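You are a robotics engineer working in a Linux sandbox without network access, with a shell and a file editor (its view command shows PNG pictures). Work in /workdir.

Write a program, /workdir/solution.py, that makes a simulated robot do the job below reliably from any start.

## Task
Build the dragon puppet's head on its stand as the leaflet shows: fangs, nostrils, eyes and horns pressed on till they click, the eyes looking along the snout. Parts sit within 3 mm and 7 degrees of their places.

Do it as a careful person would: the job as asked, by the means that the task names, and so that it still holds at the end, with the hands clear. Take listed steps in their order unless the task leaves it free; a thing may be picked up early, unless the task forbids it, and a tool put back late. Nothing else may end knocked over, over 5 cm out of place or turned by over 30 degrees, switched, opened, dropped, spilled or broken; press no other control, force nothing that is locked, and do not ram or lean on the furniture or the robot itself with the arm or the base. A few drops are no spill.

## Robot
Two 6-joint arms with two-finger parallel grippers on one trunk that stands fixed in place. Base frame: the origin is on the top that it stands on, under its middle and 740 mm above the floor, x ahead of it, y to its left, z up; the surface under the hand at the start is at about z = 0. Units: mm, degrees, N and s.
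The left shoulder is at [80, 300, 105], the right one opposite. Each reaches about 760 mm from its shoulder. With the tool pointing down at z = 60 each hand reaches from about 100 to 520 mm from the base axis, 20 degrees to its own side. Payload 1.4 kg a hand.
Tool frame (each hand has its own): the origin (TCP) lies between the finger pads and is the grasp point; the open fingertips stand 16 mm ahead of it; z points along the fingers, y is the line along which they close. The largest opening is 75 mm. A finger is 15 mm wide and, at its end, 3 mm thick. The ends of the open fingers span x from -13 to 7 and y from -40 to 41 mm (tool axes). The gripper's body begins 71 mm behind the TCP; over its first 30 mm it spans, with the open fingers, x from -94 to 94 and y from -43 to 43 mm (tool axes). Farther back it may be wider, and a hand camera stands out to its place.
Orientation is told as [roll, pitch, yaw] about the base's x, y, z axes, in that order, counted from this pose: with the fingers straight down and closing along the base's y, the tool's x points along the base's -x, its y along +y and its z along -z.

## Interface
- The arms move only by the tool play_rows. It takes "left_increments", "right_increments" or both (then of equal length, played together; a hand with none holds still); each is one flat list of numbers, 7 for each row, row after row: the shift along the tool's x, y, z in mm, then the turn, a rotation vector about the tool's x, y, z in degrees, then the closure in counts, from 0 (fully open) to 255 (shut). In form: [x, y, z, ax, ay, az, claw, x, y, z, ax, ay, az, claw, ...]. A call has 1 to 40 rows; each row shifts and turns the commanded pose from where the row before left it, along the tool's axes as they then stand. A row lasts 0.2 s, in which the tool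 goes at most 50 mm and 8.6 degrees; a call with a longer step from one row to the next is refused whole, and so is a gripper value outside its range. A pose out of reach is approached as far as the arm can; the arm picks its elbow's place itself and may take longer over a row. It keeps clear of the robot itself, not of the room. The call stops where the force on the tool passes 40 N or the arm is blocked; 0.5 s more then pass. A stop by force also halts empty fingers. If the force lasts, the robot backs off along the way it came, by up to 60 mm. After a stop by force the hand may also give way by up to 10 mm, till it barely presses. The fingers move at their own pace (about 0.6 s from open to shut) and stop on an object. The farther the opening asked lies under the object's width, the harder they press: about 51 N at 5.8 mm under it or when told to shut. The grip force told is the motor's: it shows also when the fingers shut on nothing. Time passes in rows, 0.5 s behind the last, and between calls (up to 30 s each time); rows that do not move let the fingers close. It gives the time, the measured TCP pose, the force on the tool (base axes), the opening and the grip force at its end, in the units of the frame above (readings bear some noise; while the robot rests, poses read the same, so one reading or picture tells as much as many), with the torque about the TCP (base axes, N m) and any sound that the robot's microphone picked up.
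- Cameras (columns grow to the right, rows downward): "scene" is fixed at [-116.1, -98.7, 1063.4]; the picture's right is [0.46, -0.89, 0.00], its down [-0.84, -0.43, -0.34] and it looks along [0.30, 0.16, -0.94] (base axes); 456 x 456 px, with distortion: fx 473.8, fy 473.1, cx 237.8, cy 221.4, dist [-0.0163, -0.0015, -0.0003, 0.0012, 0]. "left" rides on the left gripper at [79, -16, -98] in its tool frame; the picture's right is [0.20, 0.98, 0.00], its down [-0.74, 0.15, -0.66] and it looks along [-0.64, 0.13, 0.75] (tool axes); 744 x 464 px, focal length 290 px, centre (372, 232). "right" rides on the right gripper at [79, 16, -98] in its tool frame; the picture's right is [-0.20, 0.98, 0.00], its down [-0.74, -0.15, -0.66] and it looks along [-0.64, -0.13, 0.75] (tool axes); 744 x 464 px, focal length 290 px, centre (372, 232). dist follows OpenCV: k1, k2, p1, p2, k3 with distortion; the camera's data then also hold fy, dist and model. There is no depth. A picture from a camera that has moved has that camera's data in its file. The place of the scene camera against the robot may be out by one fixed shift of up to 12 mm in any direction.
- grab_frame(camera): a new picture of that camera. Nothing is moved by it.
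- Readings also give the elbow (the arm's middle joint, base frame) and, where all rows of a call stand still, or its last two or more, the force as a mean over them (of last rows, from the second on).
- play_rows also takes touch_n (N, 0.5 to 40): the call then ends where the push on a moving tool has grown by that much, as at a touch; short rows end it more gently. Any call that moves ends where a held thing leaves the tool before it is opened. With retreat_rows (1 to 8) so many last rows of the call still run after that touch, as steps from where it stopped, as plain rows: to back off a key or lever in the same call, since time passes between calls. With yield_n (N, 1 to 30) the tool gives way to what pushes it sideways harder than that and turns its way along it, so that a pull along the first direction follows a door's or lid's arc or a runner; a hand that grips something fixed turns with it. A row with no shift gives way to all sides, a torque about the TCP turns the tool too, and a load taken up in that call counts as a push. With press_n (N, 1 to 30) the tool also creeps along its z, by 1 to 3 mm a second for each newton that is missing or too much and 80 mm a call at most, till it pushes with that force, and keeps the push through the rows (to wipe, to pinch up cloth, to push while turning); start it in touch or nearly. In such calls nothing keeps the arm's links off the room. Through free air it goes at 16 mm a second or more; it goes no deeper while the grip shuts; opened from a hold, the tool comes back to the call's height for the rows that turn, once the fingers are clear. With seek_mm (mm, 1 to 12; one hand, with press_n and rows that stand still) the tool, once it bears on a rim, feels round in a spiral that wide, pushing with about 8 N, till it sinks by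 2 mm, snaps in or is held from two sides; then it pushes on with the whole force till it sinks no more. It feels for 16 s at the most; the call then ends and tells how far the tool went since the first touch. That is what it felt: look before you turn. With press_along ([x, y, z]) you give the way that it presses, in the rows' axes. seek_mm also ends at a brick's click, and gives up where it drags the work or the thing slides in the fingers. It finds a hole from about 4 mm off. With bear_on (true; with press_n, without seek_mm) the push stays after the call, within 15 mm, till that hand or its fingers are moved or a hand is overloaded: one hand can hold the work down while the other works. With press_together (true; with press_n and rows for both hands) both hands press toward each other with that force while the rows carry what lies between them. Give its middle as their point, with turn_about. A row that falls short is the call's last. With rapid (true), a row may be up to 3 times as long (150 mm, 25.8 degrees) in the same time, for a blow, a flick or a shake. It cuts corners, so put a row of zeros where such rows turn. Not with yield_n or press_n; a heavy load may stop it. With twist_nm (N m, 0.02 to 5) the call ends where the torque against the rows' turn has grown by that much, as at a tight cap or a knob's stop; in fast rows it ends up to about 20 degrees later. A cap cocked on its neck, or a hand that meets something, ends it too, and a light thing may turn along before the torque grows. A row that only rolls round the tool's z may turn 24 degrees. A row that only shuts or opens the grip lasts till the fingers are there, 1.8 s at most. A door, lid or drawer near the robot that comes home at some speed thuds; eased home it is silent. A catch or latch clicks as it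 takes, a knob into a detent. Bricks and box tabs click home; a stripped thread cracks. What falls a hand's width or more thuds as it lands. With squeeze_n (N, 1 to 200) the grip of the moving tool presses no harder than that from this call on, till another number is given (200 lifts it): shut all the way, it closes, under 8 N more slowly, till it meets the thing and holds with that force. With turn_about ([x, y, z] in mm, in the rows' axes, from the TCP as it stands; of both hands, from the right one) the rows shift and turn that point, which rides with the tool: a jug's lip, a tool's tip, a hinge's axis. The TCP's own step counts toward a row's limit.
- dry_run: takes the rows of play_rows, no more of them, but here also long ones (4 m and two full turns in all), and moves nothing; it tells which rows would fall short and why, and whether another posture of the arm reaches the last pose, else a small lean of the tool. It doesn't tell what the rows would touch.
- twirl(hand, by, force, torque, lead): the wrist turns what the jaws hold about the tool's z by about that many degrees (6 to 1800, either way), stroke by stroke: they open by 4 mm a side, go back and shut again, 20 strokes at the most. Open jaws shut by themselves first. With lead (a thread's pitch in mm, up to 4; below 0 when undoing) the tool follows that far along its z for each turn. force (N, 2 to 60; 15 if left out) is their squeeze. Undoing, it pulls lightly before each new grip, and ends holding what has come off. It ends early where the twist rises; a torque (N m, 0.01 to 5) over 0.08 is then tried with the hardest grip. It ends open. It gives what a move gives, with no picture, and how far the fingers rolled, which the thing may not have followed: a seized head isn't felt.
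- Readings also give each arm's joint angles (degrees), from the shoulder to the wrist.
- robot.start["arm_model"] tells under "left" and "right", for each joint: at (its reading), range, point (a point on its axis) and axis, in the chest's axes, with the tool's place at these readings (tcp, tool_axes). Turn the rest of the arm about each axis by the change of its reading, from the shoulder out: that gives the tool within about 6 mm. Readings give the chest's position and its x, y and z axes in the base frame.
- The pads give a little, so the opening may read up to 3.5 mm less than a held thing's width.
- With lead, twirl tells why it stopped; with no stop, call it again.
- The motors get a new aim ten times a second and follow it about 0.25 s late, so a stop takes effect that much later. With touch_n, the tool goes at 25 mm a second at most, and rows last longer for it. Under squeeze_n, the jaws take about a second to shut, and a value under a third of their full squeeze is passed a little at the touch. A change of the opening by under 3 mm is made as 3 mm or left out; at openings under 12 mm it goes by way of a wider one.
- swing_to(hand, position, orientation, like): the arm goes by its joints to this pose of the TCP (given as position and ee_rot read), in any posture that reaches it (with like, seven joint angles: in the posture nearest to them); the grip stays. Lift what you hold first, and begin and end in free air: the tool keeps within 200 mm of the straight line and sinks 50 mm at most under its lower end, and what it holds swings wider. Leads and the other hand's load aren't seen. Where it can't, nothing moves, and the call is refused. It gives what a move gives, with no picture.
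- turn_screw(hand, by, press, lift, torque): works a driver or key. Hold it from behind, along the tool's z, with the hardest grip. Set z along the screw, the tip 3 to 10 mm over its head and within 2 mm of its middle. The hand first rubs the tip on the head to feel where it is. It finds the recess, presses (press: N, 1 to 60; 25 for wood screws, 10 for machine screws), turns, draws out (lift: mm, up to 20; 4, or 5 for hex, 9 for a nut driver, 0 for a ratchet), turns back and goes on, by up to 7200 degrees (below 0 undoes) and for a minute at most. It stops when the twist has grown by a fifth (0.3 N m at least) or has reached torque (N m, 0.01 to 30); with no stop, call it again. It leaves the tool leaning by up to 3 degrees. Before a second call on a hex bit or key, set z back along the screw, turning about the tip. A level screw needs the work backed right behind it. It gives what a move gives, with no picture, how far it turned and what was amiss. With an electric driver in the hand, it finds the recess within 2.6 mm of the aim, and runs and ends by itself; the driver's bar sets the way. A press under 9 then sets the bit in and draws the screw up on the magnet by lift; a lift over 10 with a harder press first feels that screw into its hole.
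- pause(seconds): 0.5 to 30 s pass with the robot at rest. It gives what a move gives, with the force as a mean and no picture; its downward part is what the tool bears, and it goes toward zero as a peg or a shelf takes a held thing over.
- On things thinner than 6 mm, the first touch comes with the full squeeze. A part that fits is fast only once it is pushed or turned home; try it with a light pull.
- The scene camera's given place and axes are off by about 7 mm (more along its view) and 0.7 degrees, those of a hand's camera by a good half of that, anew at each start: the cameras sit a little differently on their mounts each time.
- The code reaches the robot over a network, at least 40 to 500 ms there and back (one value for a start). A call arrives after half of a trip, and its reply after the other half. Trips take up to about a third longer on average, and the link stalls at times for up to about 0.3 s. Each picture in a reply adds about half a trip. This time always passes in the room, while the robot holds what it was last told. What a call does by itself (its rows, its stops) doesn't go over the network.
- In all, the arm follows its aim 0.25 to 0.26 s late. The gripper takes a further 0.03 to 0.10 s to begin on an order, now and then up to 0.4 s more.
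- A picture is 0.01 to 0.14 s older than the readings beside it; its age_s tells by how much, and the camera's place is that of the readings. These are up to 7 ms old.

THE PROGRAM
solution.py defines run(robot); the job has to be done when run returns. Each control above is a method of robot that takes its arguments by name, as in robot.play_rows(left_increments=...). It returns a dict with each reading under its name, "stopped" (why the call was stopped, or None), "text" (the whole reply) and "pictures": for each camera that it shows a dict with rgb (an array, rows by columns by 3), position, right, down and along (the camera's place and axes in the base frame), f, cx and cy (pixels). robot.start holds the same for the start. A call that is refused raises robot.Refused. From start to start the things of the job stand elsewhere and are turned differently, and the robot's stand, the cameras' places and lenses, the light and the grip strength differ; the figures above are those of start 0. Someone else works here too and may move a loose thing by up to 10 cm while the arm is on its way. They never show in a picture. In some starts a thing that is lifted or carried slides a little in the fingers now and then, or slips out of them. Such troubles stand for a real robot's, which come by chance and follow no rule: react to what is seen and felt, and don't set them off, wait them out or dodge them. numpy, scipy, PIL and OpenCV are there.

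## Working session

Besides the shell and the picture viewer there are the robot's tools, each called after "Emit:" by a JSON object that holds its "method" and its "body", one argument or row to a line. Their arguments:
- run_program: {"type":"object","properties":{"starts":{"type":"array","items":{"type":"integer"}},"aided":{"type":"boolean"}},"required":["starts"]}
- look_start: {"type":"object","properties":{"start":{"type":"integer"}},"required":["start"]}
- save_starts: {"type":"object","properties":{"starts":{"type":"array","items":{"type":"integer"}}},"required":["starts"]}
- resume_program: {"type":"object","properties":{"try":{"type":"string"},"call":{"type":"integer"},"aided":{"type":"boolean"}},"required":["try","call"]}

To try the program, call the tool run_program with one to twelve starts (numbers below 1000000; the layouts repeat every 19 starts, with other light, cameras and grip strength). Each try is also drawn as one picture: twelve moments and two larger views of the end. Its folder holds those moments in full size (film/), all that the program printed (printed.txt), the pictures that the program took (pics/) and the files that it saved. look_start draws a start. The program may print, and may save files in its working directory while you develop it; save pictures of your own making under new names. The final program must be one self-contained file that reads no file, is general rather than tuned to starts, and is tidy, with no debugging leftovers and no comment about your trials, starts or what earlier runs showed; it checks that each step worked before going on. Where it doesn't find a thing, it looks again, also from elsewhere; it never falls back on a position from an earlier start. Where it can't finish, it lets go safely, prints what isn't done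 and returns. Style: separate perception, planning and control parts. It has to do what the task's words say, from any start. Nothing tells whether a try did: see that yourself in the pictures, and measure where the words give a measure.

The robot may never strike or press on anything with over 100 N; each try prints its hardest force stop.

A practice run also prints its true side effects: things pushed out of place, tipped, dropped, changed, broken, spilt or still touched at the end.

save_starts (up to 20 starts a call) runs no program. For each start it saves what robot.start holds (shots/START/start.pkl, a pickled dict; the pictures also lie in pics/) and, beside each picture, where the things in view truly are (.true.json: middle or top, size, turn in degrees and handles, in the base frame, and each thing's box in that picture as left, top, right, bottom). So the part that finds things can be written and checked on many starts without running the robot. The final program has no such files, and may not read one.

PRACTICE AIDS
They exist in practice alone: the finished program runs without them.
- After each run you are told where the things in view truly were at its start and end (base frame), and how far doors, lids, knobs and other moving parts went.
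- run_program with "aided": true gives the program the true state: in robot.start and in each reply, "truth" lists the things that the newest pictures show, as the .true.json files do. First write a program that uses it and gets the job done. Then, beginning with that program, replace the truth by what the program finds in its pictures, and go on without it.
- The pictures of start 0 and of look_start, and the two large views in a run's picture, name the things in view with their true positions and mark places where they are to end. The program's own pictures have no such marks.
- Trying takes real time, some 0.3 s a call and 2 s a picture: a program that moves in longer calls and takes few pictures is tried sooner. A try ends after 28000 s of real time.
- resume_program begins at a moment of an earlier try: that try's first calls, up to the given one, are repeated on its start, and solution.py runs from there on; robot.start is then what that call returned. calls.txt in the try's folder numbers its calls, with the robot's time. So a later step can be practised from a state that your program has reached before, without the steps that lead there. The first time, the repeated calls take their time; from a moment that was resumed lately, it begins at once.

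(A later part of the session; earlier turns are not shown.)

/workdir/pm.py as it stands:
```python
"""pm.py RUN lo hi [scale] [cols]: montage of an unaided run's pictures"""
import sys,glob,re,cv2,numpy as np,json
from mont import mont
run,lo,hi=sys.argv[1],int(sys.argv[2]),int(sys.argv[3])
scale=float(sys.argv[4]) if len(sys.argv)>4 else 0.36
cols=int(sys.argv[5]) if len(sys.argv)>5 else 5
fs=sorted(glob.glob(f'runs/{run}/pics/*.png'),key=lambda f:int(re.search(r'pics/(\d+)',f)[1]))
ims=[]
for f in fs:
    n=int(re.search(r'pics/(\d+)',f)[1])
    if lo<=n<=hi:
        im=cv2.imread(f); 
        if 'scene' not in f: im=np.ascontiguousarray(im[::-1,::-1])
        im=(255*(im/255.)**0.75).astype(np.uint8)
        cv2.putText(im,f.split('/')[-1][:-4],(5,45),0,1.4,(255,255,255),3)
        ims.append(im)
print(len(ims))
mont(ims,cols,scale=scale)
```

Emit:
{"method": "run_program", "body": {
  "starts": [3004,3005,3008,3009,3011],
  "aided": false
}}

```text
start 3004: the program ran to its end; ended at 3697 s after 1686 calls; force stops 0; side effects: none; picture: runs/041_start3004/film.png
truly, at the start (base frame, mm): lower jaw middle [345.0, 472.0, 28.0], turned -90.0 degrees; red tongue middle [216.0, 524.0, 14.0], turned 165.0 degrees; dragon skull middle [440.0, 479.0, 44.0], turned -90.0 degrees; yellow locking pin middle [298.0, 55.0, 15.0], turned 4.0 degrees; orange snout crest middle [410.0, -45.0, 31.0], turned -90.0 degrees; red neck frill middle [465.0, -95.0, 48.0], turned -90.0 degrees; purple ear middle [410.0, -120.0, 36.0], turned -90.0 degrees; purple ear middle [410.0, -170.0, 36.0], turned -90.0 degrees; lime nostril middle [298.0, -140.0, 15.0], turned -81.0 degrees; round eye middle [211.0, -283.0, 12.0], turned 159.0 degrees; yellow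 horn middle [155.0, -26.0, 6.0], turned -178.0 degrees; round eye middle [102.0, -82.0, 13.0], turned 31.0 degrees; yellow horn middle [382.0, -157.0, 15.0], turned -52.0 degrees; head stand middle [370.0, 195.0, 42.0], turned -90.0 degrees; blue felt board middle [350.0, 195.0, 15.0], turned -90.0 degrees; dragon leaflet middle [631.0, 188.0, 133.0], turned -92.0 degrees
truly, at the end (base frame, mm): lower jaw middle [371.0, 187.0, 83.0], turned -90.0 degrees; dragon skull middle [371.0, 191.0, 117.0], turned -90.0 degrees; yellow locking pin middle [361.0, 92.0, 92.0], turned -89.0 degrees; orange snout crest middle [371.0, 252.0, 133.0], turned -90.0 degrees; red neck frill middle [372.0, 80.0, 168.0], turned 0.0 degrees; purple ear middle [389.0, 117.0, 156.0], turned -90.0 degrees; purple ear middle [353.0, 117.0, 156.0], turned -90.0 degrees; lime nostril middle [358.0, 297.0, 130.0], turned -57.0 degrees; round eye middle [356.0, 191.0, 155.0], turned -90.0 degrees; yellow horn middle [388.0, 152.0, 168.0], turned -162.0 degrees; lime nostril middle [383.0, 297.0, 130.0], turned -25.0 degrees; round eye middle [386.0, 191.0, 155.0], turned -90.0 degrees; yellow horn middle [354.0, 152.0, 168.0], turned 7.0 degrees
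Trying anew: the fang is no longer there.
Trying anew: the left arm has met something.
Trying anew: the left arm has met something.
Trying anew: the left arm has met something.
The head is built.

start 3005: the program ran to its end; ended at 3716 s after 1604 calls; force stops 0; side effects: none; picture: runs/041_start3005/film.png
truly, at the start (base frame, mm): lower jaw middle [345.0, 372.0, 28.0], turned -90.0 degrees; red tongue middle [234.0, 414.0, 14.0], turned -147.0 degrees; dragon skull middle [440.0, 379.0, 44.0], turned -90.0 degrees; yellow locking pin middle [247.0, -95.0, 15.0], turned 152.0 degrees; orange snout crest middle [410.0, -145.0, 31.0], turned -90.0 degrees; red neck frill middle [465.0, -195.0, 48.0], turned -90.0 degrees; purple ear middle [410.0, -220.0, 36.0], turned -90.0 degrees; purple ear middle [410.0, -270.0, 36.0], turned -90.0 degrees; white fang middle [261.0, 12.0, 15.0], turned -44.0 degrees; white fang middle [202.0, 53.0, 15.0], turned 87.0 degrees; lime nostril middle [265.0, -172.0, 15.0], turned 176.0 degrees; round eye middle [133.0, -191.0, 13.0], turned 69.0 degrees; yellow horn middle [344.0, -186.0, 15.0], turned 74.0 degrees; lime nostril middle [138.0, -246.0, 6.0], turned 8.0 degrees; round eye middle [209.0, -215.0, 22.0], turned 154.0 degrees; yellow horn middle [213.0, -167.0, 15.0], turned -89.0 degrees
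truly, at the end (base frame, mm): lower jaw middle [370.0, 87.0, 83.0], turned -90.0 degrees; red tongue middle [370.0, 163.0, 87.0], turned -89.0 degrees; dragon skull middle [370.0, 91.0, 117.0], turned -90.0 degrees; yellow locking pin middle [360.0, -8.0, 92.0], turned -90.0 degrees; orange snout crest middle [369.0, 152.0, 133.0], turned 90.0 degrees; red neck frill middle [370.0, -20.0, 168.0], turned -180.0 degrees; purple ear middle [389.0, 17.0, 156.0], turned -90.0 degrees; purple ear middle [353.0, 17.0, 156.0], turned -90.0 degrees; lime nostril middle [357.0, 197.0, 130.0], turned -120.0 degrees; round eye middle [355.0, 91.0, 155.0], turned -89.0 degrees; yellow horn middle [387.0, 52.0, 168.0], turned -118.0 degrees; lime nostril middle [382.0, 197.0, 130.0], turned 69.0 degrees; round eye middle [385.0, 91.0, 155.0], turned -92.0 degrees; yellow horn middle [353.0, 52.0, 168.0], turned 155.0 degrees
Trying anew: the fang is not where it was.
Trying anew: the left arm has met something.
Trying anew: the right arm is held back.
Trying anew: the left arm is held back.
Trying anew: the right arm has met something.
The head is built.

start 3008: the program ran to its end; ended at 3678 s after 1526 calls; force stops 0; side effects: none; picture: runs/041_start3008/film.png
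truly, at the start (base frame, mm): lower jaw middle [345.0, 372.0, 28.0], turned -90.0 degrees; red tongue middle [264.0, 396.0, 14.0], turned 77.0 degrees; dragon skull middle [440.0, 379.0, 44.0], turned -90.0 degrees; yellow locking pin middle [214.0, 2.0, 15.0], turned 2.0 degrees; orange snout crest middle [410.0, -145.0, 31.0], turned -90.0 degrees; red neck frill middle [465.0, -195.0, 48.0], turned -90.0 degrees; purple ear middle [410.0, -220.0, 36.0], turned -90.0 degrees; purple ear middle [410.0, -270.0, 36.0], turned -90.0 degrees; white fang middle [231.0, 300.0, 15.0], turned -36.0 degrees; white fang middle [205.0, 329.0, 15.0], turned -26.0 degrees; white fang middle [250.0, 170.0, 18.0], turned -90.0 degrees; lime nostril middle [340.0, -290.0, 15.0], turned -98.0 degrees; round eye middle [142.0, -192.0, 13.0], turned 153.0 degrees; yellow horn middle [155.0, -87.0, 6.0], turned 165.0 degrees; lime nostril middle [190.0, -250.0, 6.0], turned 111.0 degrees; round eye middle [331.0, -190.0, 22.0], turned -104.0 degrees
truly, at the end (base frame, mm): lower jaw middle [370.0, 87.0, 83.0], turned -90.0 degrees; red tongue middle [370.0, 162.0, 87.0], turned -89.0 degrees; dragon skull middle [371.0, 91.0, 117.0], turned -90.0 degrees; yellow locking pin middle [360.0, -8.0, 92.0], turned -90.0 degrees; orange snout crest middle [371.0, 152.0, 133.0], turned -90.0 degrees; red neck frill middle [371.0, -20.0, 168.0], turned 180.0 degrees; purple ear middle [389.0, 17.0, 156.0], turned -90.0 degrees; purple ear middle [352.0, 17.0, 156.0], turned -90.0 degrees; lime nostril middle [383.0, 197.0, 130.0], turned -107.0 degrees; round eye middle [386.0, 91.0, 155.0], turned -92.0 degrees; yellow horn middle [388.0, 52.0, 168.0], turned -139.0 degrees; lime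 nostril middle [358.0, 197.0, 130.0], turned -12.0 degrees; round eye middle [356.0, 91.0, 155.0], turned -91.0 degrees; yellow horn middle [354.0, 52.0, 168.0], turned 164.0 degrees
Trying anew: the left arm has met something.
Trying anew: the fang is no longer there.
Trying anew: the fang is not where it was.
Trying anew: the right arm has met something.
Trying anew: the right arm does not get there.
The head is built.

start 3009: the program ran to its end; ended at 3713 s after 1476 calls; force stops 0; side effects: none; picture: runs/041_start3009/film.png
truly, at the start (base frame, mm): lower jaw middle [345.0, 372.0, 28.0], turned -90.0 degrees; red tongue middle [255.0, 425.0, 14.0], turned -90.0 degrees; dragon skull middle [440.0, 379.0, 44.0], turned -90.0 degrees; yellow locking pin middle [292.0, -15.0, 15.0], turned -166.0 degrees; orange snout crest middle [410.0, -145.0, 31.0], turned -90.0 degrees; red neck frill middle [465.0, -195.0, 48.0], turned -90.0 degrees; purple ear middle [410.0, -220.0, 36.0], turned -90.0 degrees; purple ear middle [410.0, -270.0, 36.0], turned -90.0 degrees; white fang middle [287.0, 322.0, 15.0], turned 30.0 degrees; white fang middle [179.0, 20.0, 9.0], turned -120.0 degrees; white fang middle [250.0, 215.0, 18.0], turned -90.0 degrees; white fang middle [212.0, 329.0, 15.0], turned 28.0 degrees; lime nostril middle [375.0, -326.0, 15.0], turned 51.0 degrees; round eye middle [89.0, -164.0, 13.0], turned -78.0 degrees; yellow horn middle [219.0, -319.0, 16.0], turned -168.0 degrees; lime nostril middle [222.0, -249.0, 15.0], turned -53.0 degrees
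truly, at the end (base frame, mm): lower jaw middle [371.0, 87.0, 83.0], turned -90.0 degrees; dragon skull middle [371.0, 91.0, 117.0], turned -89.0 degrees; yellow locking pin middle [361.0, -8.0, 92.0], turned -90.0 degrees; orange snout crest middle [370.0, 153.0, 133.0], turned -89.0 degrees; red neck frill middle [371.0, -20.0, 168.0], turned -180.0 degrees; purple ear middle [389.0, 18.0, 156.0], turned -89.0 degrees; purple ear middle [353.0, 17.0, 156.0], turned -89.0 degrees; lime nostril middle [357.0, 197.0, 130.0], turned 11.0 degrees; round eye middle [356.0, 91.0, 155.0], turned -89.0 degrees; yellow horn middle [354.0, 52.0, 168.0], turned 179.0 degrees; lime nostril middle [382.0, 197.0, 130.0], turned -67.0 degrees; round eye middle [386.0, 91.0, 155.0], turned -90.0 degrees; yellow horn middle [388.0, 52.0, 168.0], turned -93.0 degrees
Trying anew: the right arm has met something.
Trying anew: the pin does not go in.
The head is built.

start 3011: the program ran to its end; ended at 3895 s after 1672 calls; force stops 0; side effects: none; picture: runs/041_start3011/film.png
truly, at the start (base frame, mm): lower jaw middle [345.0, 372.0, 28.0], turned -90.0 degrees; red tongue middle [207.0, 401.0, 14.0], turned 114.0 degrees; dragon skull middle [440.0, 379.0, 44.0], turned -90.0 degrees; yellow locking pin middle [271.0, 35.0, 15.0], turned -117.0 degrees; orange snout crest middle [410.0, -145.0, 31.0], turned -90.0 degrees; red neck frill middle [465.0, -195.0, 48.0], turned -90.0 degrees; purple ear middle [410.0, -220.0, 36.0], turned -90.0 degrees; purple ear middle [410.0, -270.0, 36.0], turned -90.0 degrees; white fang middle [260.0, 321.0, 15.0], turned -43.0 degrees; white fang middle [161.0, 37.0, 6.0], turned 138.0 degrees; white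 fang middle [207.0, 292.0, 15.0], turned -58.0 degrees; lime nostril middle [187.0, -89.0, 6.0], turned 81.0 degrees; round eye middle [350.0, -142.0, 22.0], turned 43.0 degrees; yellow horn middle [303.0, -140.0, 15.0], turned -17.0 degrees; lime nostril middle [352.0, -255.0, 15.0], turned 10.0 degrees; round eye middle [138.0, -195.0, 11.0], turned -80.0 degrees
truly, at the end (base frame, mm): lower jaw middle [370.0, 87.0, 83.0], turned -90.0 degrees; dragon skull middle [370.0, 91.0, 117.0], turned -90.0 degrees; yellow locking pin middle [360.0, -8.0, 92.0], turned -90.0 degrees; orange snout crest middle [370.0, 152.0, 133.0], turned -90.0 degrees; red neck frill middle [371.0, -18.0, 168.0], turned -180.0 degrees; purple ear middle [390.0, 17.0, 156.0], turned -90.0 degrees; purple ear middle [353.0, 17.0, 156.0], turned -90.0 degrees; white fang middle [353.0, 142.0, 91.0], turned 179.0 degrees; lime nostril middle [382.0, 197.0, 130.0], turned 102.0 degrees; round eye middle [385.0, 91.0, 155.0], turned -90.0 degrees; yellow horn middle [388.0, 52.0, 168.0], turned -113.0 degrees; lime nostril middle [357.0, 196.0, 130.0], turned 100.0 degrees; round eye middle [355.0, 90.0, 155.0], turned -90.0 degrees; yellow horn middle [354.0, 51.0, 168.0], turned -152.0 degrees
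Trying anew: the fang is no longer there.
Trying anew: the fang is not where it was.
Trying anew: the right arm was stopped: stopped in row 10 (right hand): the held thing left the tool; the commanded pose is now the measured one.
Trying anew: the right arm has met something.
The head is built.
```

```bash
cd /workdir && cmp solution.py tmp/final_v3.py && python3 fv.py 041 3004 3005 3008 3009 3011
```

```text
(no output)
```

View /workdir/tmp/a.png

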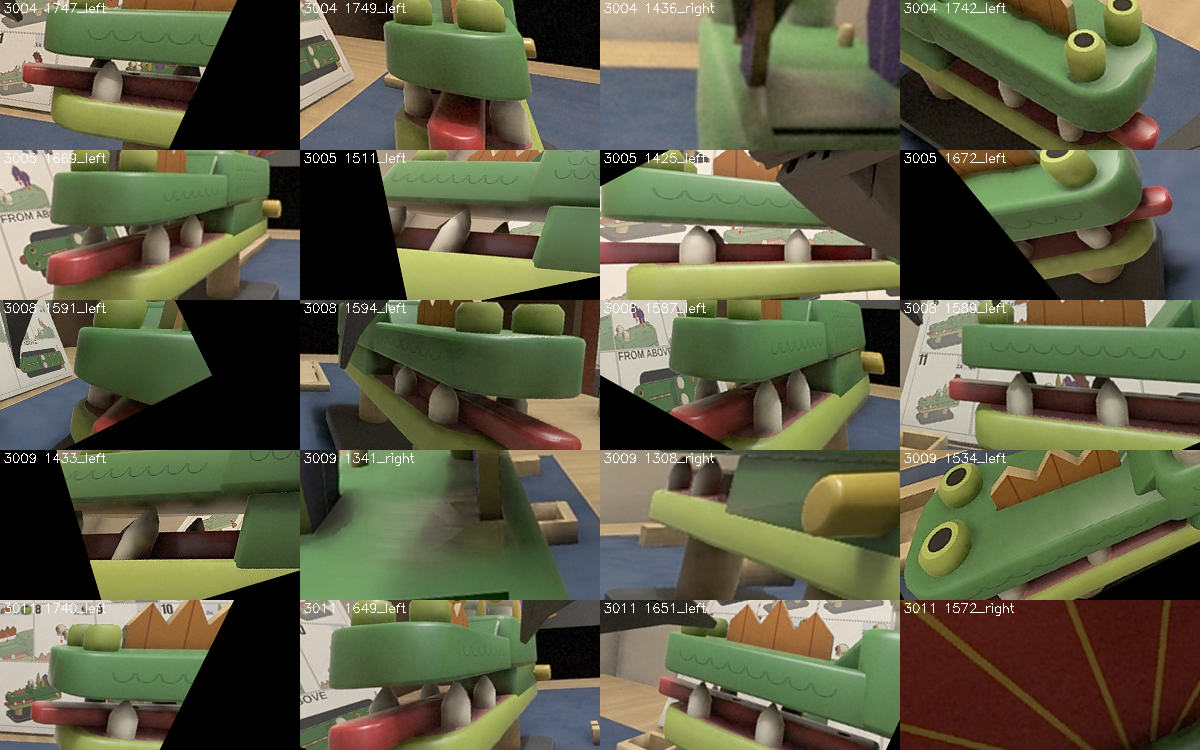

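Emit:
{"method": "run_program", "body": {
  "starts": [3006,3013,3017,3003,3019,3016,3002],
  "aided": false
}}

```text
start 3006: the program ran to its end; ended at 4199 s after 1752 calls; force stops 0; side effects: none; picture: runs/042_start3006/film.png
truly, at the start (base frame, mm): lower jaw middle [338.0, 547.0, 28.0], turned -79.0 degrees; red tongue middle [196.0, 488.0, 14.0], turned 161.0 degrees; dragon skull middle [440.0, 479.0, 44.0], turned -90.0 degrees; yellow locking pin middle [207.0, 115.0, 14.0], turned 41.0 degrees; orange snout crest middle [410.0, -45.0, 31.0], turned -90.0 degrees; red neck frill middle [465.0, -95.0, 48.0], turned -90.0 degrees; purple ear middle [410.0, -120.0, 36.0], turned -90.0 degrees; purple ear middle [410.0, -170.0, 36.0], turned -90.0 degrees; white fang middle [213.0, 429.0, 15.0], turned 86.0 degrees; white fang middle [257.0, 121.0, 15.0], turned 62.0 degrees; white fang middle [294.0, 150.0, 15.0], turned -50.0 degrees; white fang middle [307.0, 389.0, 15.0], turned 60.0 degrees; lime nostril middle [297.0, 2.0, 15.0], turned 11.0 degrees; round eye middle [111.0, -57.0, 13.0], turned 75.0 degrees; yellow horn middle [386.0, -131.0, 15.0], turned 18.0 degrees; lime nostril middle [292.0, -221.0, 15.0], turned -4.0 degrees
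truly, at the end (base frame, mm): lower jaw middle [388.0, 187.0, 73.0], turned -110.0 degrees; dragon skull middle [393.0, 199.0, 104.0], turned -110.0 degrees; yellow locking pin middle [348.0, 107.0, 106.0], turned -109.0 degrees; orange snout crest middle [414.0, 260.0, 103.0], turned 70.0 degrees; red neck frill middle [363.0, 114.0, 182.0], turned 160.0 degrees; purple ear middle [389.0, 137.0, 162.0], turned -110.0 degrees; purple ear middle [355.0, 148.0, 162.0], turned -110.0 degrees; lime nostril middle [440.0, 295.0, 88.0], turned 4.0 degrees; round eye middle [382.0, 214.0, 141.0], turned -111.0 degrees; yellow horn middle [369.0, 183.0, 164.0], turned -155.0 degrees; lime nostril middle [416.0, 303.0, 88.0], turned 49.0 degrees; round eye middle [410.0, 204.0, 141.0], turned -109.0 degrees; yellow horn middle [401.0, 171.0, 164.0], turned 100.0 degrees
Trying anew: the right arm has met something.
Trying anew: the left arm has met something.
Giving up: no frill is in sight. Not done: frill.

start 3013: the program ran to its end; ended at 4004 s after 1648 calls; force stops 0; side effects: none; picture: runs/042_start3013/film.png
truly, at the start (base frame, mm): lower jaw middle [345.0, 372.0, 28.0], turned -90.0 degrees; red tongue middle [255.0, 425.0, 14.0], turned -90.0 degrees; dragon skull middle [440.0, 379.0, 44.0], turned -90.0 degrees; yellow locking pin middle [320.0, -52.0, 15.0], turned -154.0 degrees; orange snout crest middle [410.0, -145.0, 31.0], turned -90.0 degrees; red neck frill middle [465.0, -195.0, 48.0], turned -90.0 degrees; purple ear middle [410.0, -220.0, 36.0], turned -90.0 degrees; purple ear middle [410.0, -270.0, 36.0], turned -90.0 degrees; lime nostril middle [365.0, -205.0, 15.0], turned 79.0 degrees; round eye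 middle [346.0, -168.0, 22.0], turned -166.0 degrees; yellow horn middle [217.0, -322.0, 16.0], turned -143.0 degrees; lime nostril middle [394.0, -327.0, 15.0], turned -126.0 degrees; round eye middle [325.0, -328.0, 22.0], turned 79.0 degrees; yellow horn middle [328.0, -272.0, 16.0], turned 1.0 degrees; head stand middle [370.0, 95.0, 42.0], turned -90.0 degrees; blue felt board middle [350.0, 95.0, 15.0], turned -90.0 degrees
truly, at the end (base frame, mm): lower jaw middle [370.0, 87.0, 83.0], turned -90.0 degrees; dragon skull middle [370.0, 91.0, 117.0], turned -90.0 degrees; yellow locking pin middle [360.0, -8.0, 92.0], turned -90.0 degrees; orange snout crest middle [370.0, 153.0, 133.0], turned -90.0 degrees; red neck frill middle [371.0, -19.0, 168.0], turned -180.0 degrees; purple ear middle [389.0, 17.0, 156.0], turned -90.0 degrees; purple ear middle [353.0, 18.0, 156.0], turned -90.0 degrees; round eye middle [385.0, 91.0, 155.0], turned -90.0 degrees; yellow horn middle [354.0, 52.0, 168.0], turned 163.0 degrees; round eye middle [355.0, 91.0, 155.0], turned -90.0 degrees; yellow horn middle [388.0, 52.0, 168.0], turned -152.0 degrees
Trying anew: the nostril is not where it was.
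Trying anew: the right arm is held back.
The head is built.

start 3017: the program ran to its end; ended at 3322 s after 1465 calls; force stops 0; side effects: none; picture: runs/042_start3017/film.png
truly, at the start (base frame, mm): lower jaw middle [368.0, 229.0, 28.0], turned -81.0 degrees; red tongue middle [255.0, 225.0, 14.0], turned -90.0 degrees; dragon skull middle [475.0, 182.0, 43.0], turned 83.0 degrees; yellow locking pin middle [269.0, -289.0, 15.0], turned 156.0 degrees; orange snout crest middle [410.0, -345.0, 31.0], turned -90.0 degrees; red neck frill middle [465.0, -395.0, 48.0], turned -90.0 degrees; purple ear middle [410.0, -420.0, 36.0], turned -90.0 degrees; purple ear middle [410.0, -470.0, 36.0], turned -90.0 degrees; white fang middle [224.0, 93.0, 15.0], turned 30.0 degrees; white fang middle [289.0, 152.0, 15.0], turned -29.0 degrees; white fang middle [193.0, -197.0, 6.0], turned -70.0 degrees; white fang middle [218.0, -160.0, 15.0], turned 80.0 degrees; lime nostril middle [202.0, -485.0, 15.0], turned -162.0 degrees; round eye middle [206.0, -286.0, 22.0], turned -54.0 degrees; yellow horn middle [386.0, -506.0, 15.0], turned -23.0 degrees; round eye middle [188.0, -380.0, 13.0], turned -180.0 degrees
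truly, at the end (base frame, mm): lower jaw middle [370.0, -113.0, 83.0], turned -90.0 degrees; red tongue middle [370.0, -36.0, 87.0], turned -90.0 degrees; dragon skull middle [371.0, -108.0, 117.0], turned -90.0 degrees; yellow locking pin middle [360.0, -207.0, 92.0], turned -90.0 degrees; orange snout crest middle [371.0, -46.0, 133.0], turned -90.0 degrees; red neck frill middle [371.0, -220.0, 168.0], turned 0.0 degrees; purple ear middle [353.0, -182.0, 156.0], turned 90.0 degrees; purple ear middle [389.0, -182.0, 156.0], turned -90.0 degrees; lime nostril middle [383.0, -2.0, 130.0], turned 6.0 degrees; round eye middle [386.0, -108.0, 155.0], turned -89.0 degrees; yellow horn middle [354.0, -147.0, 168.0], turned -110.0 degrees; lime nostril middle [358.0, -2.0, 130.0], turned 48.0 degrees; round eye middle [356.0, -108.0, 155.0], turned -90.0 degrees; yellow horn middle [388.0, -147.0, 168.0], turned -145.0 degrees
Trying anew: there is no room for a hand to push.
Trying anew: there is no room at the goal.
Trying anew: there is no room for a hand to push.
The head is built.

start 3003: the program ran to its end; ended at 4449 s after 1698 calls; force stops 0; side effects: none; picture: runs/042_start3003/film.png
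truly, at the start (base frame, mm): lower jaw middle [345.0, 272.0, 28.0], turned -90.0 degrees; red tongue middle [205.0, 277.0, 14.0], turned 124.0 degrees; dragon skull middle [478.0, 359.0, 38.0], turned -61.0 degrees; orange snout crest middle [410.0, -245.0, 31.0], turned -90.0 degrees; red neck frill middle [465.0, -295.0, 48.0], turned -90.0 degrees; purple ear middle [410.0, -320.0, 36.0], turned -90.0 degrees; purple ear middle [410.0, -370.0, 36.0], turned -90.0 degrees; white fang middle [234.0, 195.0, 15.0], turned 72.0 degrees; white fang middle [192.0, -68.0, 8.0], turned -120.0 degrees; lime nostril middle [338.0, -341.0, 15.0], turned -139.0 degrees; round eye middle [208.0, -396.0, 22.0], turned -155.0 degrees; yellow horn middle [333.0, -464.0, 6.0], turned 127.0 degrees; round eye middle [371.0, -279.0, 22.0], turned 8.0 degrees; yellow horn middle [377.0, -461.0, 6.0], turned -129.0 degrees; blue felt board middle [350.0, -5.0, 15.0], turned -90.0 degrees; head stand middle [370.0, -5.0, 42.0], turned -90.0 degrees
truly, at the end (base frame, mm): lower jaw middle [370.0, -12.0, 83.0], turned -90.0 degrees; red tongue middle [370.0, 64.0, 87.0], turned -90.0 degrees; dragon skull middle [369.0, -8.0, 117.0], turned -90.0 degrees; orange snout crest middle [369.0, 54.0, 133.0], turned -90.0 degrees; purple ear middle [382.0, -243.0, 23.0], turned -66.0 degrees; white fang middle [354.0, 84.0, 91.0], turned -151.0 degrees; white fang middle [354.0, 44.0, 91.0], turned -146.0 degrees; lime nostril middle [381.0, 98.0, 130.0], turned -140.0 degrees; yellow horn middle [333.0, -464.0, 6.0], turned 127.0 degrees; lime nostril middle [356.0, 98.0, 130.0], turned 91.0 degrees; yellow horn middle [377.0, -461.0, 6.0], turned -129.0 degrees
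Trying anew: the eye is no longer there.
Trying anew: the right arm was stopped: stopped in row 13 (right hand): the held thing left the tool; the commanded pose is now the measured one.
Trying anew: the ear is not where it was.
Giving up: no ear is in sight. Not done: ear, horn, horn, frill.

start 3019: the program ran to its end; ended at 3605 s after 1402 calls; force stops 0; side effects: none; picture: runs/042_start3019/film.png
truly, at the start (base frame, mm): lower jaw middle [345.0, 372.0, 28.0], turned -90.0 degrees; red tongue middle [255.0, 425.0, 14.0], turned -90.0 degrees; dragon skull middle [453.0, 465.0, 44.0], turned -81.0 degrees; yellow locking pin middle [286.0, -63.0, 15.0], turned -90.0 degrees; orange snout crest middle [410.0, -145.0, 31.0], turned -90.0 degrees; red neck frill middle [465.0, -195.0, 48.0], turned -90.0 degrees; purple ear middle [410.0, -220.0, 36.0], turned -90.0 degrees; purple ear middle [410.0, -270.0, 36.0], turned -90.0 degrees; white fang middle [232.0, 341.0, 15.0], turned -75.0 degrees; white fang middle [206.0, 398.0, 15.0], turned -67.0 degrees; round eye middle [357.0, -349.0, 13.0], turned 17.0 degrees; yellow horn middle [182.0, -226.0, 10.0], turned -94.0 degrees; lime nostril middle [190.0, -97.0, 8.0], turned 36.0 degrees; round eye middle [343.0, -179.0, 22.0], turned -93.0 degrees; yellow horn middle [369.0, -255.0, 15.0], turned -48.0 degrees; head stand middle [370.0, 95.0, 42.0], turned -90.0 degrees
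truly, at the end (base frame, mm): lower jaw middle [370.0, 87.0, 83.0], turned -90.0 degrees; dragon skull middle [371.0, 91.0, 117.0], turned -90.0 degrees; yellow locking pin middle [360.0, -8.0, 92.0], turned -90.0 degrees; orange snout crest middle [371.0, 153.0, 133.0], turned -90.0 degrees; red neck frill middle [371.0, -20.0, 168.0], turned 180.0 degrees; purple ear middle [389.0, 18.0, 156.0], turned -90.0 degrees; purple ear middle [353.0, 17.0, 156.0], turned -90.0 degrees; round eye middle [356.0, 91.0, 155.0], turned -91.0 degrees; yellow horn middle [354.0, 52.0, 168.0], turned -161.0 degrees; round eye middle [386.0, 91.0, 155.0], turned -90.0 degrees; yellow horn middle [388.0, 52.0, 168.0], turned 163.0 degrees
Trying anew: no clear path.
Trying anew: the right arm has met something.
Trying anew: no clear path.
The head is built.

start 3016: the program ran to its end; ended at 3007 s after 1441 calls; force stops 0; side effects: none; picture: runs/042_start3016/film.png
truly, at the start (base frame, mm): lower jaw middle [345.0, 272.0, 28.0], turned -90.0 degrees; red tongue middle [238.0, 308.0, 14.0], turned 89.0 degrees; dragon skull middle [440.0, 279.0, 44.0], turned -90.0 degrees; yellow locking pin middle [232.0, -84.0, 15.0], turned -2.0 degrees; orange snout crest middle [410.0, -245.0, 31.0], turned -90.0 degrees; red neck frill middle [465.0, -295.0, 48.0], turned -90.0 degrees; purple ear middle [410.0, -320.0, 36.0], turned -90.0 degrees; purple ear middle [410.0, -370.0, 36.0], turned -90.0 degrees; white fang middle [194.0, 205.0, 6.0], turned -171.0 degrees; white fang middle [273.0, 194.0, 15.0], turned 97.0 degrees; white fang middle [296.0, -158.0, 15.0], turned -60.0 degrees; white fang middle [250.0, 70.0, 18.0], turned -90.0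 degrees; lime nostril middle [180.0, -200.0, 6.0], turned -16.0 degrees; round eye middle [285.0, -271.0, 22.0], turned -27.0 degrees; yellow horn middle [199.0, -312.0, 16.0], turned -131.0 degrees; lime nostril middle [313.0, -455.0, 6.0], turned -67.0 degrees
truly, at the end (base frame, mm): lower jaw middle [370.0, -13.0, 83.0], turned -90.0 degrees; red tongue middle [370.0, 63.0, 87.0], turned -90.0 degrees; dragon skull middle [371.0, -10.0, 117.0], turned -90.0 degrees; yellow locking pin middle [360.0, -108.0, 92.0], turned -91.0 degrees; orange snout crest middle [371.0, 52.0, 133.0], turned -90.0 degrees; red neck frill middle [371.0, -121.0, 168.0], turned -180.0 degrees; purple ear middle [353.0, -84.0, 156.0], turned 90.0 degrees; purple ear middle [389.0, -83.0, 156.0], turned 90.0 degrees; white fang middle [353.0, 82.0, 91.0], turned -143.0 degrees; white fang middle [354.0, 42.0, 91.0], turned -168.0 degrees; lime nostril middle [383.0, 96.0, 130.0], turned 44.0 degrees; round eye middle [386.0, -10.0, 155.0], turned -90.0 degrees; yellow horn middle [388.0, -49.0, 168.0], turned -66.0 degrees; lime nostril middle [358.0, 96.0, 130.0], turned -114.0 degrees; round eye middle [356.0, -10.0, 155.0], turned -92.0 degrees; yellow horn middle [354.0, -49.0, 168.0], turned 150.0 degrees
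Trying anew: the right arm has met something.
The head is built.

start 3002: the program ran to its end; ended at 3501 s after 1412 calls; force stops 0; side effects: none; picture: runs/042_start3002/film.png
truly, at the start (base frame, mm): lower jaw middle [345.0, 372.0, 28.0], turned -90.0 degrees; red tongue middle [198.0, 429.0, 14.0], turned -120.0 degrees; dragon skull middle [440.0, 379.0, 44.0], turned -90.0 degrees; yellow locking pin middle [328.0, -61.0, 15.0], turned -108.0 degrees; orange snout crest middle [410.0, -145.0, 31.0], turned -90.0 degrees; red neck frill middle [465.0, -195.0, 48.0], turned -90.0 degrees; purple ear middle [410.0, -220.0, 36.0], turned -90.0 degrees; purple ear middle [410.0, -270.0, 36.0], turned -90.0 degrees; white fang middle [298.0, 338.0, 15.0], turned -34.0 degrees; white fang middle [217.0, 43.0, 15.0], turned 46.0 degrees; white fang middle [208.0, 295.0, 15.0], turned -4.0 degrees; lime nostril middle [151.0, -183.0, 6.0], turned 71.0 degrees; round eye middle [358.0, -363.0, 13.0], turned 84.0 degrees; yellow horn middle [295.0, -100.0, 15.0], turned 65.0 degrees; lime nostril middle [328.0, -162.0, 15.0], turned 37.0 degrees; round eye middle [338.0, -268.0, 22.0], turned -21.0 degrees
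truly, at the end (base frame, mm): lower jaw middle [371.0, 87.0, 83.0], turned -90.0 degrees; red tongue middle [370.0, 178.0, 90.0], turned 93.0 degrees; dragon skull middle [371.0, 92.0, 117.0], turned -90.0 degrees; yellow locking pin middle [361.0, -8.0, 92.0], turned -115.0 degrees; orange snout crest middle [371.0, 154.0, 133.0], turned -90.0 degrees; red neck frill middle [372.0, -20.0, 168.0], turned 180.0 degrees; purple ear middle [353.0, 18.0, 156.0], turned -90.0 degrees; purple ear middle [389.0, 17.0, 156.0], turned -90.0 degrees; white fang middle [353.0, 183.0, 91.0], turned 33.0 degrees; white fang middle [354.0, 143.0, 91.0], turned -135.0 degrees; lime nostril middle [359.0, 198.0, 130.0], turned 157.0 degrees; round eye middle [356.0, 92.0, 155.0], turned -90.0 degrees; yellow horn middle [354.0, 53.0, 168.0], turned -151.0 degrees; lime nostril middle [384.0, 198.0, 130.0], turned 4.0 degrees; round eye middle [386.0, 92.0, 155.0], turned -90.0 degrees; yellow horn middle [388.0, 53.0, 168.0], turned -65.0 degrees
The head is built.
```

```bash
cd /workdir && python3 pm.py 042_start3002 110 215 0.27 6 && cp tmp/a.png tmp/b.png && grep -n "def tongue_shape" -A12 src/c_kit.py; grep -n '"tongue"' src/*.py | cut -c1-200; grep -n "def jaw_shape" -A16 src/c_kit.py
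```

```text
30
src/c_kit.py:120:    "tongue": Shape([Hull(slab(-61.7, 61.7, 7.9, 0, 9.1, 2, 7.4, 0.6, 0.6), "red")],
src/c_kit.py:165:    "tongue": Looks(("red",), rolled(0, 90), [0], [5, 12]),
src/c_kit.py:181:LOOK_ALIKES = (("skull",), ("jaw",), ("tongue",), ("frill",), ("crest",), ("ear",), ("pin", "horn"), ("nostril",),
src/c_kit.py:188:    Seat("tongue", "jaw", pose(None, [76.0, 0, JAW_FLOOR]), 7.6, False),
src/c_kit.py:218:    "tongue": [Zone(Y, 15.8, patch((-14, 14), 0, (1, 8)), 26, 0), Zone(Y, 15.8, patch((-58, 50), 0, (1, 8)), 22, 1.5),
src/c_kit.py:239:SHOULDERS = {"tongue": 0, "fang": 0, "pin": 46.8, "nostril": 0, "eye": 0, "horn": 0,
src/c_kit.py:248:RESTS = {"jaw": [(Z, 0)], "skull": [(*leaning(-4.6), 0)], "tongue": [(Z, 0)], "pin": [(*leaning(84), 20)],
src/c_kit.py:256:    if kind == "tongue":
src/e_world.py:311:        small = [body for body in self.built if body.kind not in BASES + ("tongue",)]
67:def jaw_shape():
68-    hulls = [Hull(slab(-120, 119.9, 26.0, 0, JAW_FLOOR, 8.5, 18.2, 3.9, 3.3), "olive"),
69-             Hull(slab(-120, 7.6, 25.9, 15.8, JAW_TOP, 5.9, 5.9, 0.3, 0.8), "green")]
70-    mouth = level(np.roll(rounded(0, 111.7, 22.5, 1, 14.1), -14, 0), JAW_FLOOR)[6:-6]
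71-    marks = [Mark(mouth, Z, "pink", closed=False), hole(rectangle(-111.8, -78.4, -15.3, 15.3), JAW_TOP, "green")]
72-    marks += [facing_mark(circle(3.2, count=16)[::-1], [-95.2, s * 25.9, 28.2], s * Y, "green") for s in (1, -1)]
73-    return Shape(hulls + pegs(FANG_PEGS, JAW_FLOOR, 5.6) + pegs(TONGUE_PEGS, JAW_FLOOR, 7.6), marks)
74-
75-
76-def skull_shape():
77-    hulls = [Hull(slab(-124.2, 18.4, 28.0, 17.6, SKULL_TOP, 8.5, 8.5, 3.2, 4.4), "green"),
78-             Hull(slab(0, 123.8, 25.2, 17.2, SNOUT_TOP, 4, 19.1, 2.8, 2.2), "green"),
79-             Hull(block(-116.3, -83.7, -14.9, 14.9, 0, 18), "wood")]
80-    hulls += [Hull([(x, y, z) for z in heights for x in (14, 28 - 0.7 * (z - 39)) for y in (-19, 19)])
81-              for heights in ((39, 42), (42, 46), (46, 50), (50, 56))]
82-    hulls += pegs(NOSTRIL_PEGS, SNOUT_TOP, 7.0) + pegs(EYE_PEGS + HORN_PEGS, SKULL_TOP, 6.8)
83-    slots = [rectangle(-113.5, -109.1, -18.2, 18.2)] + [rectangle(-84.8, -63.8, y - 2.2, y + 2.2) for y in (-18, 18)]
```

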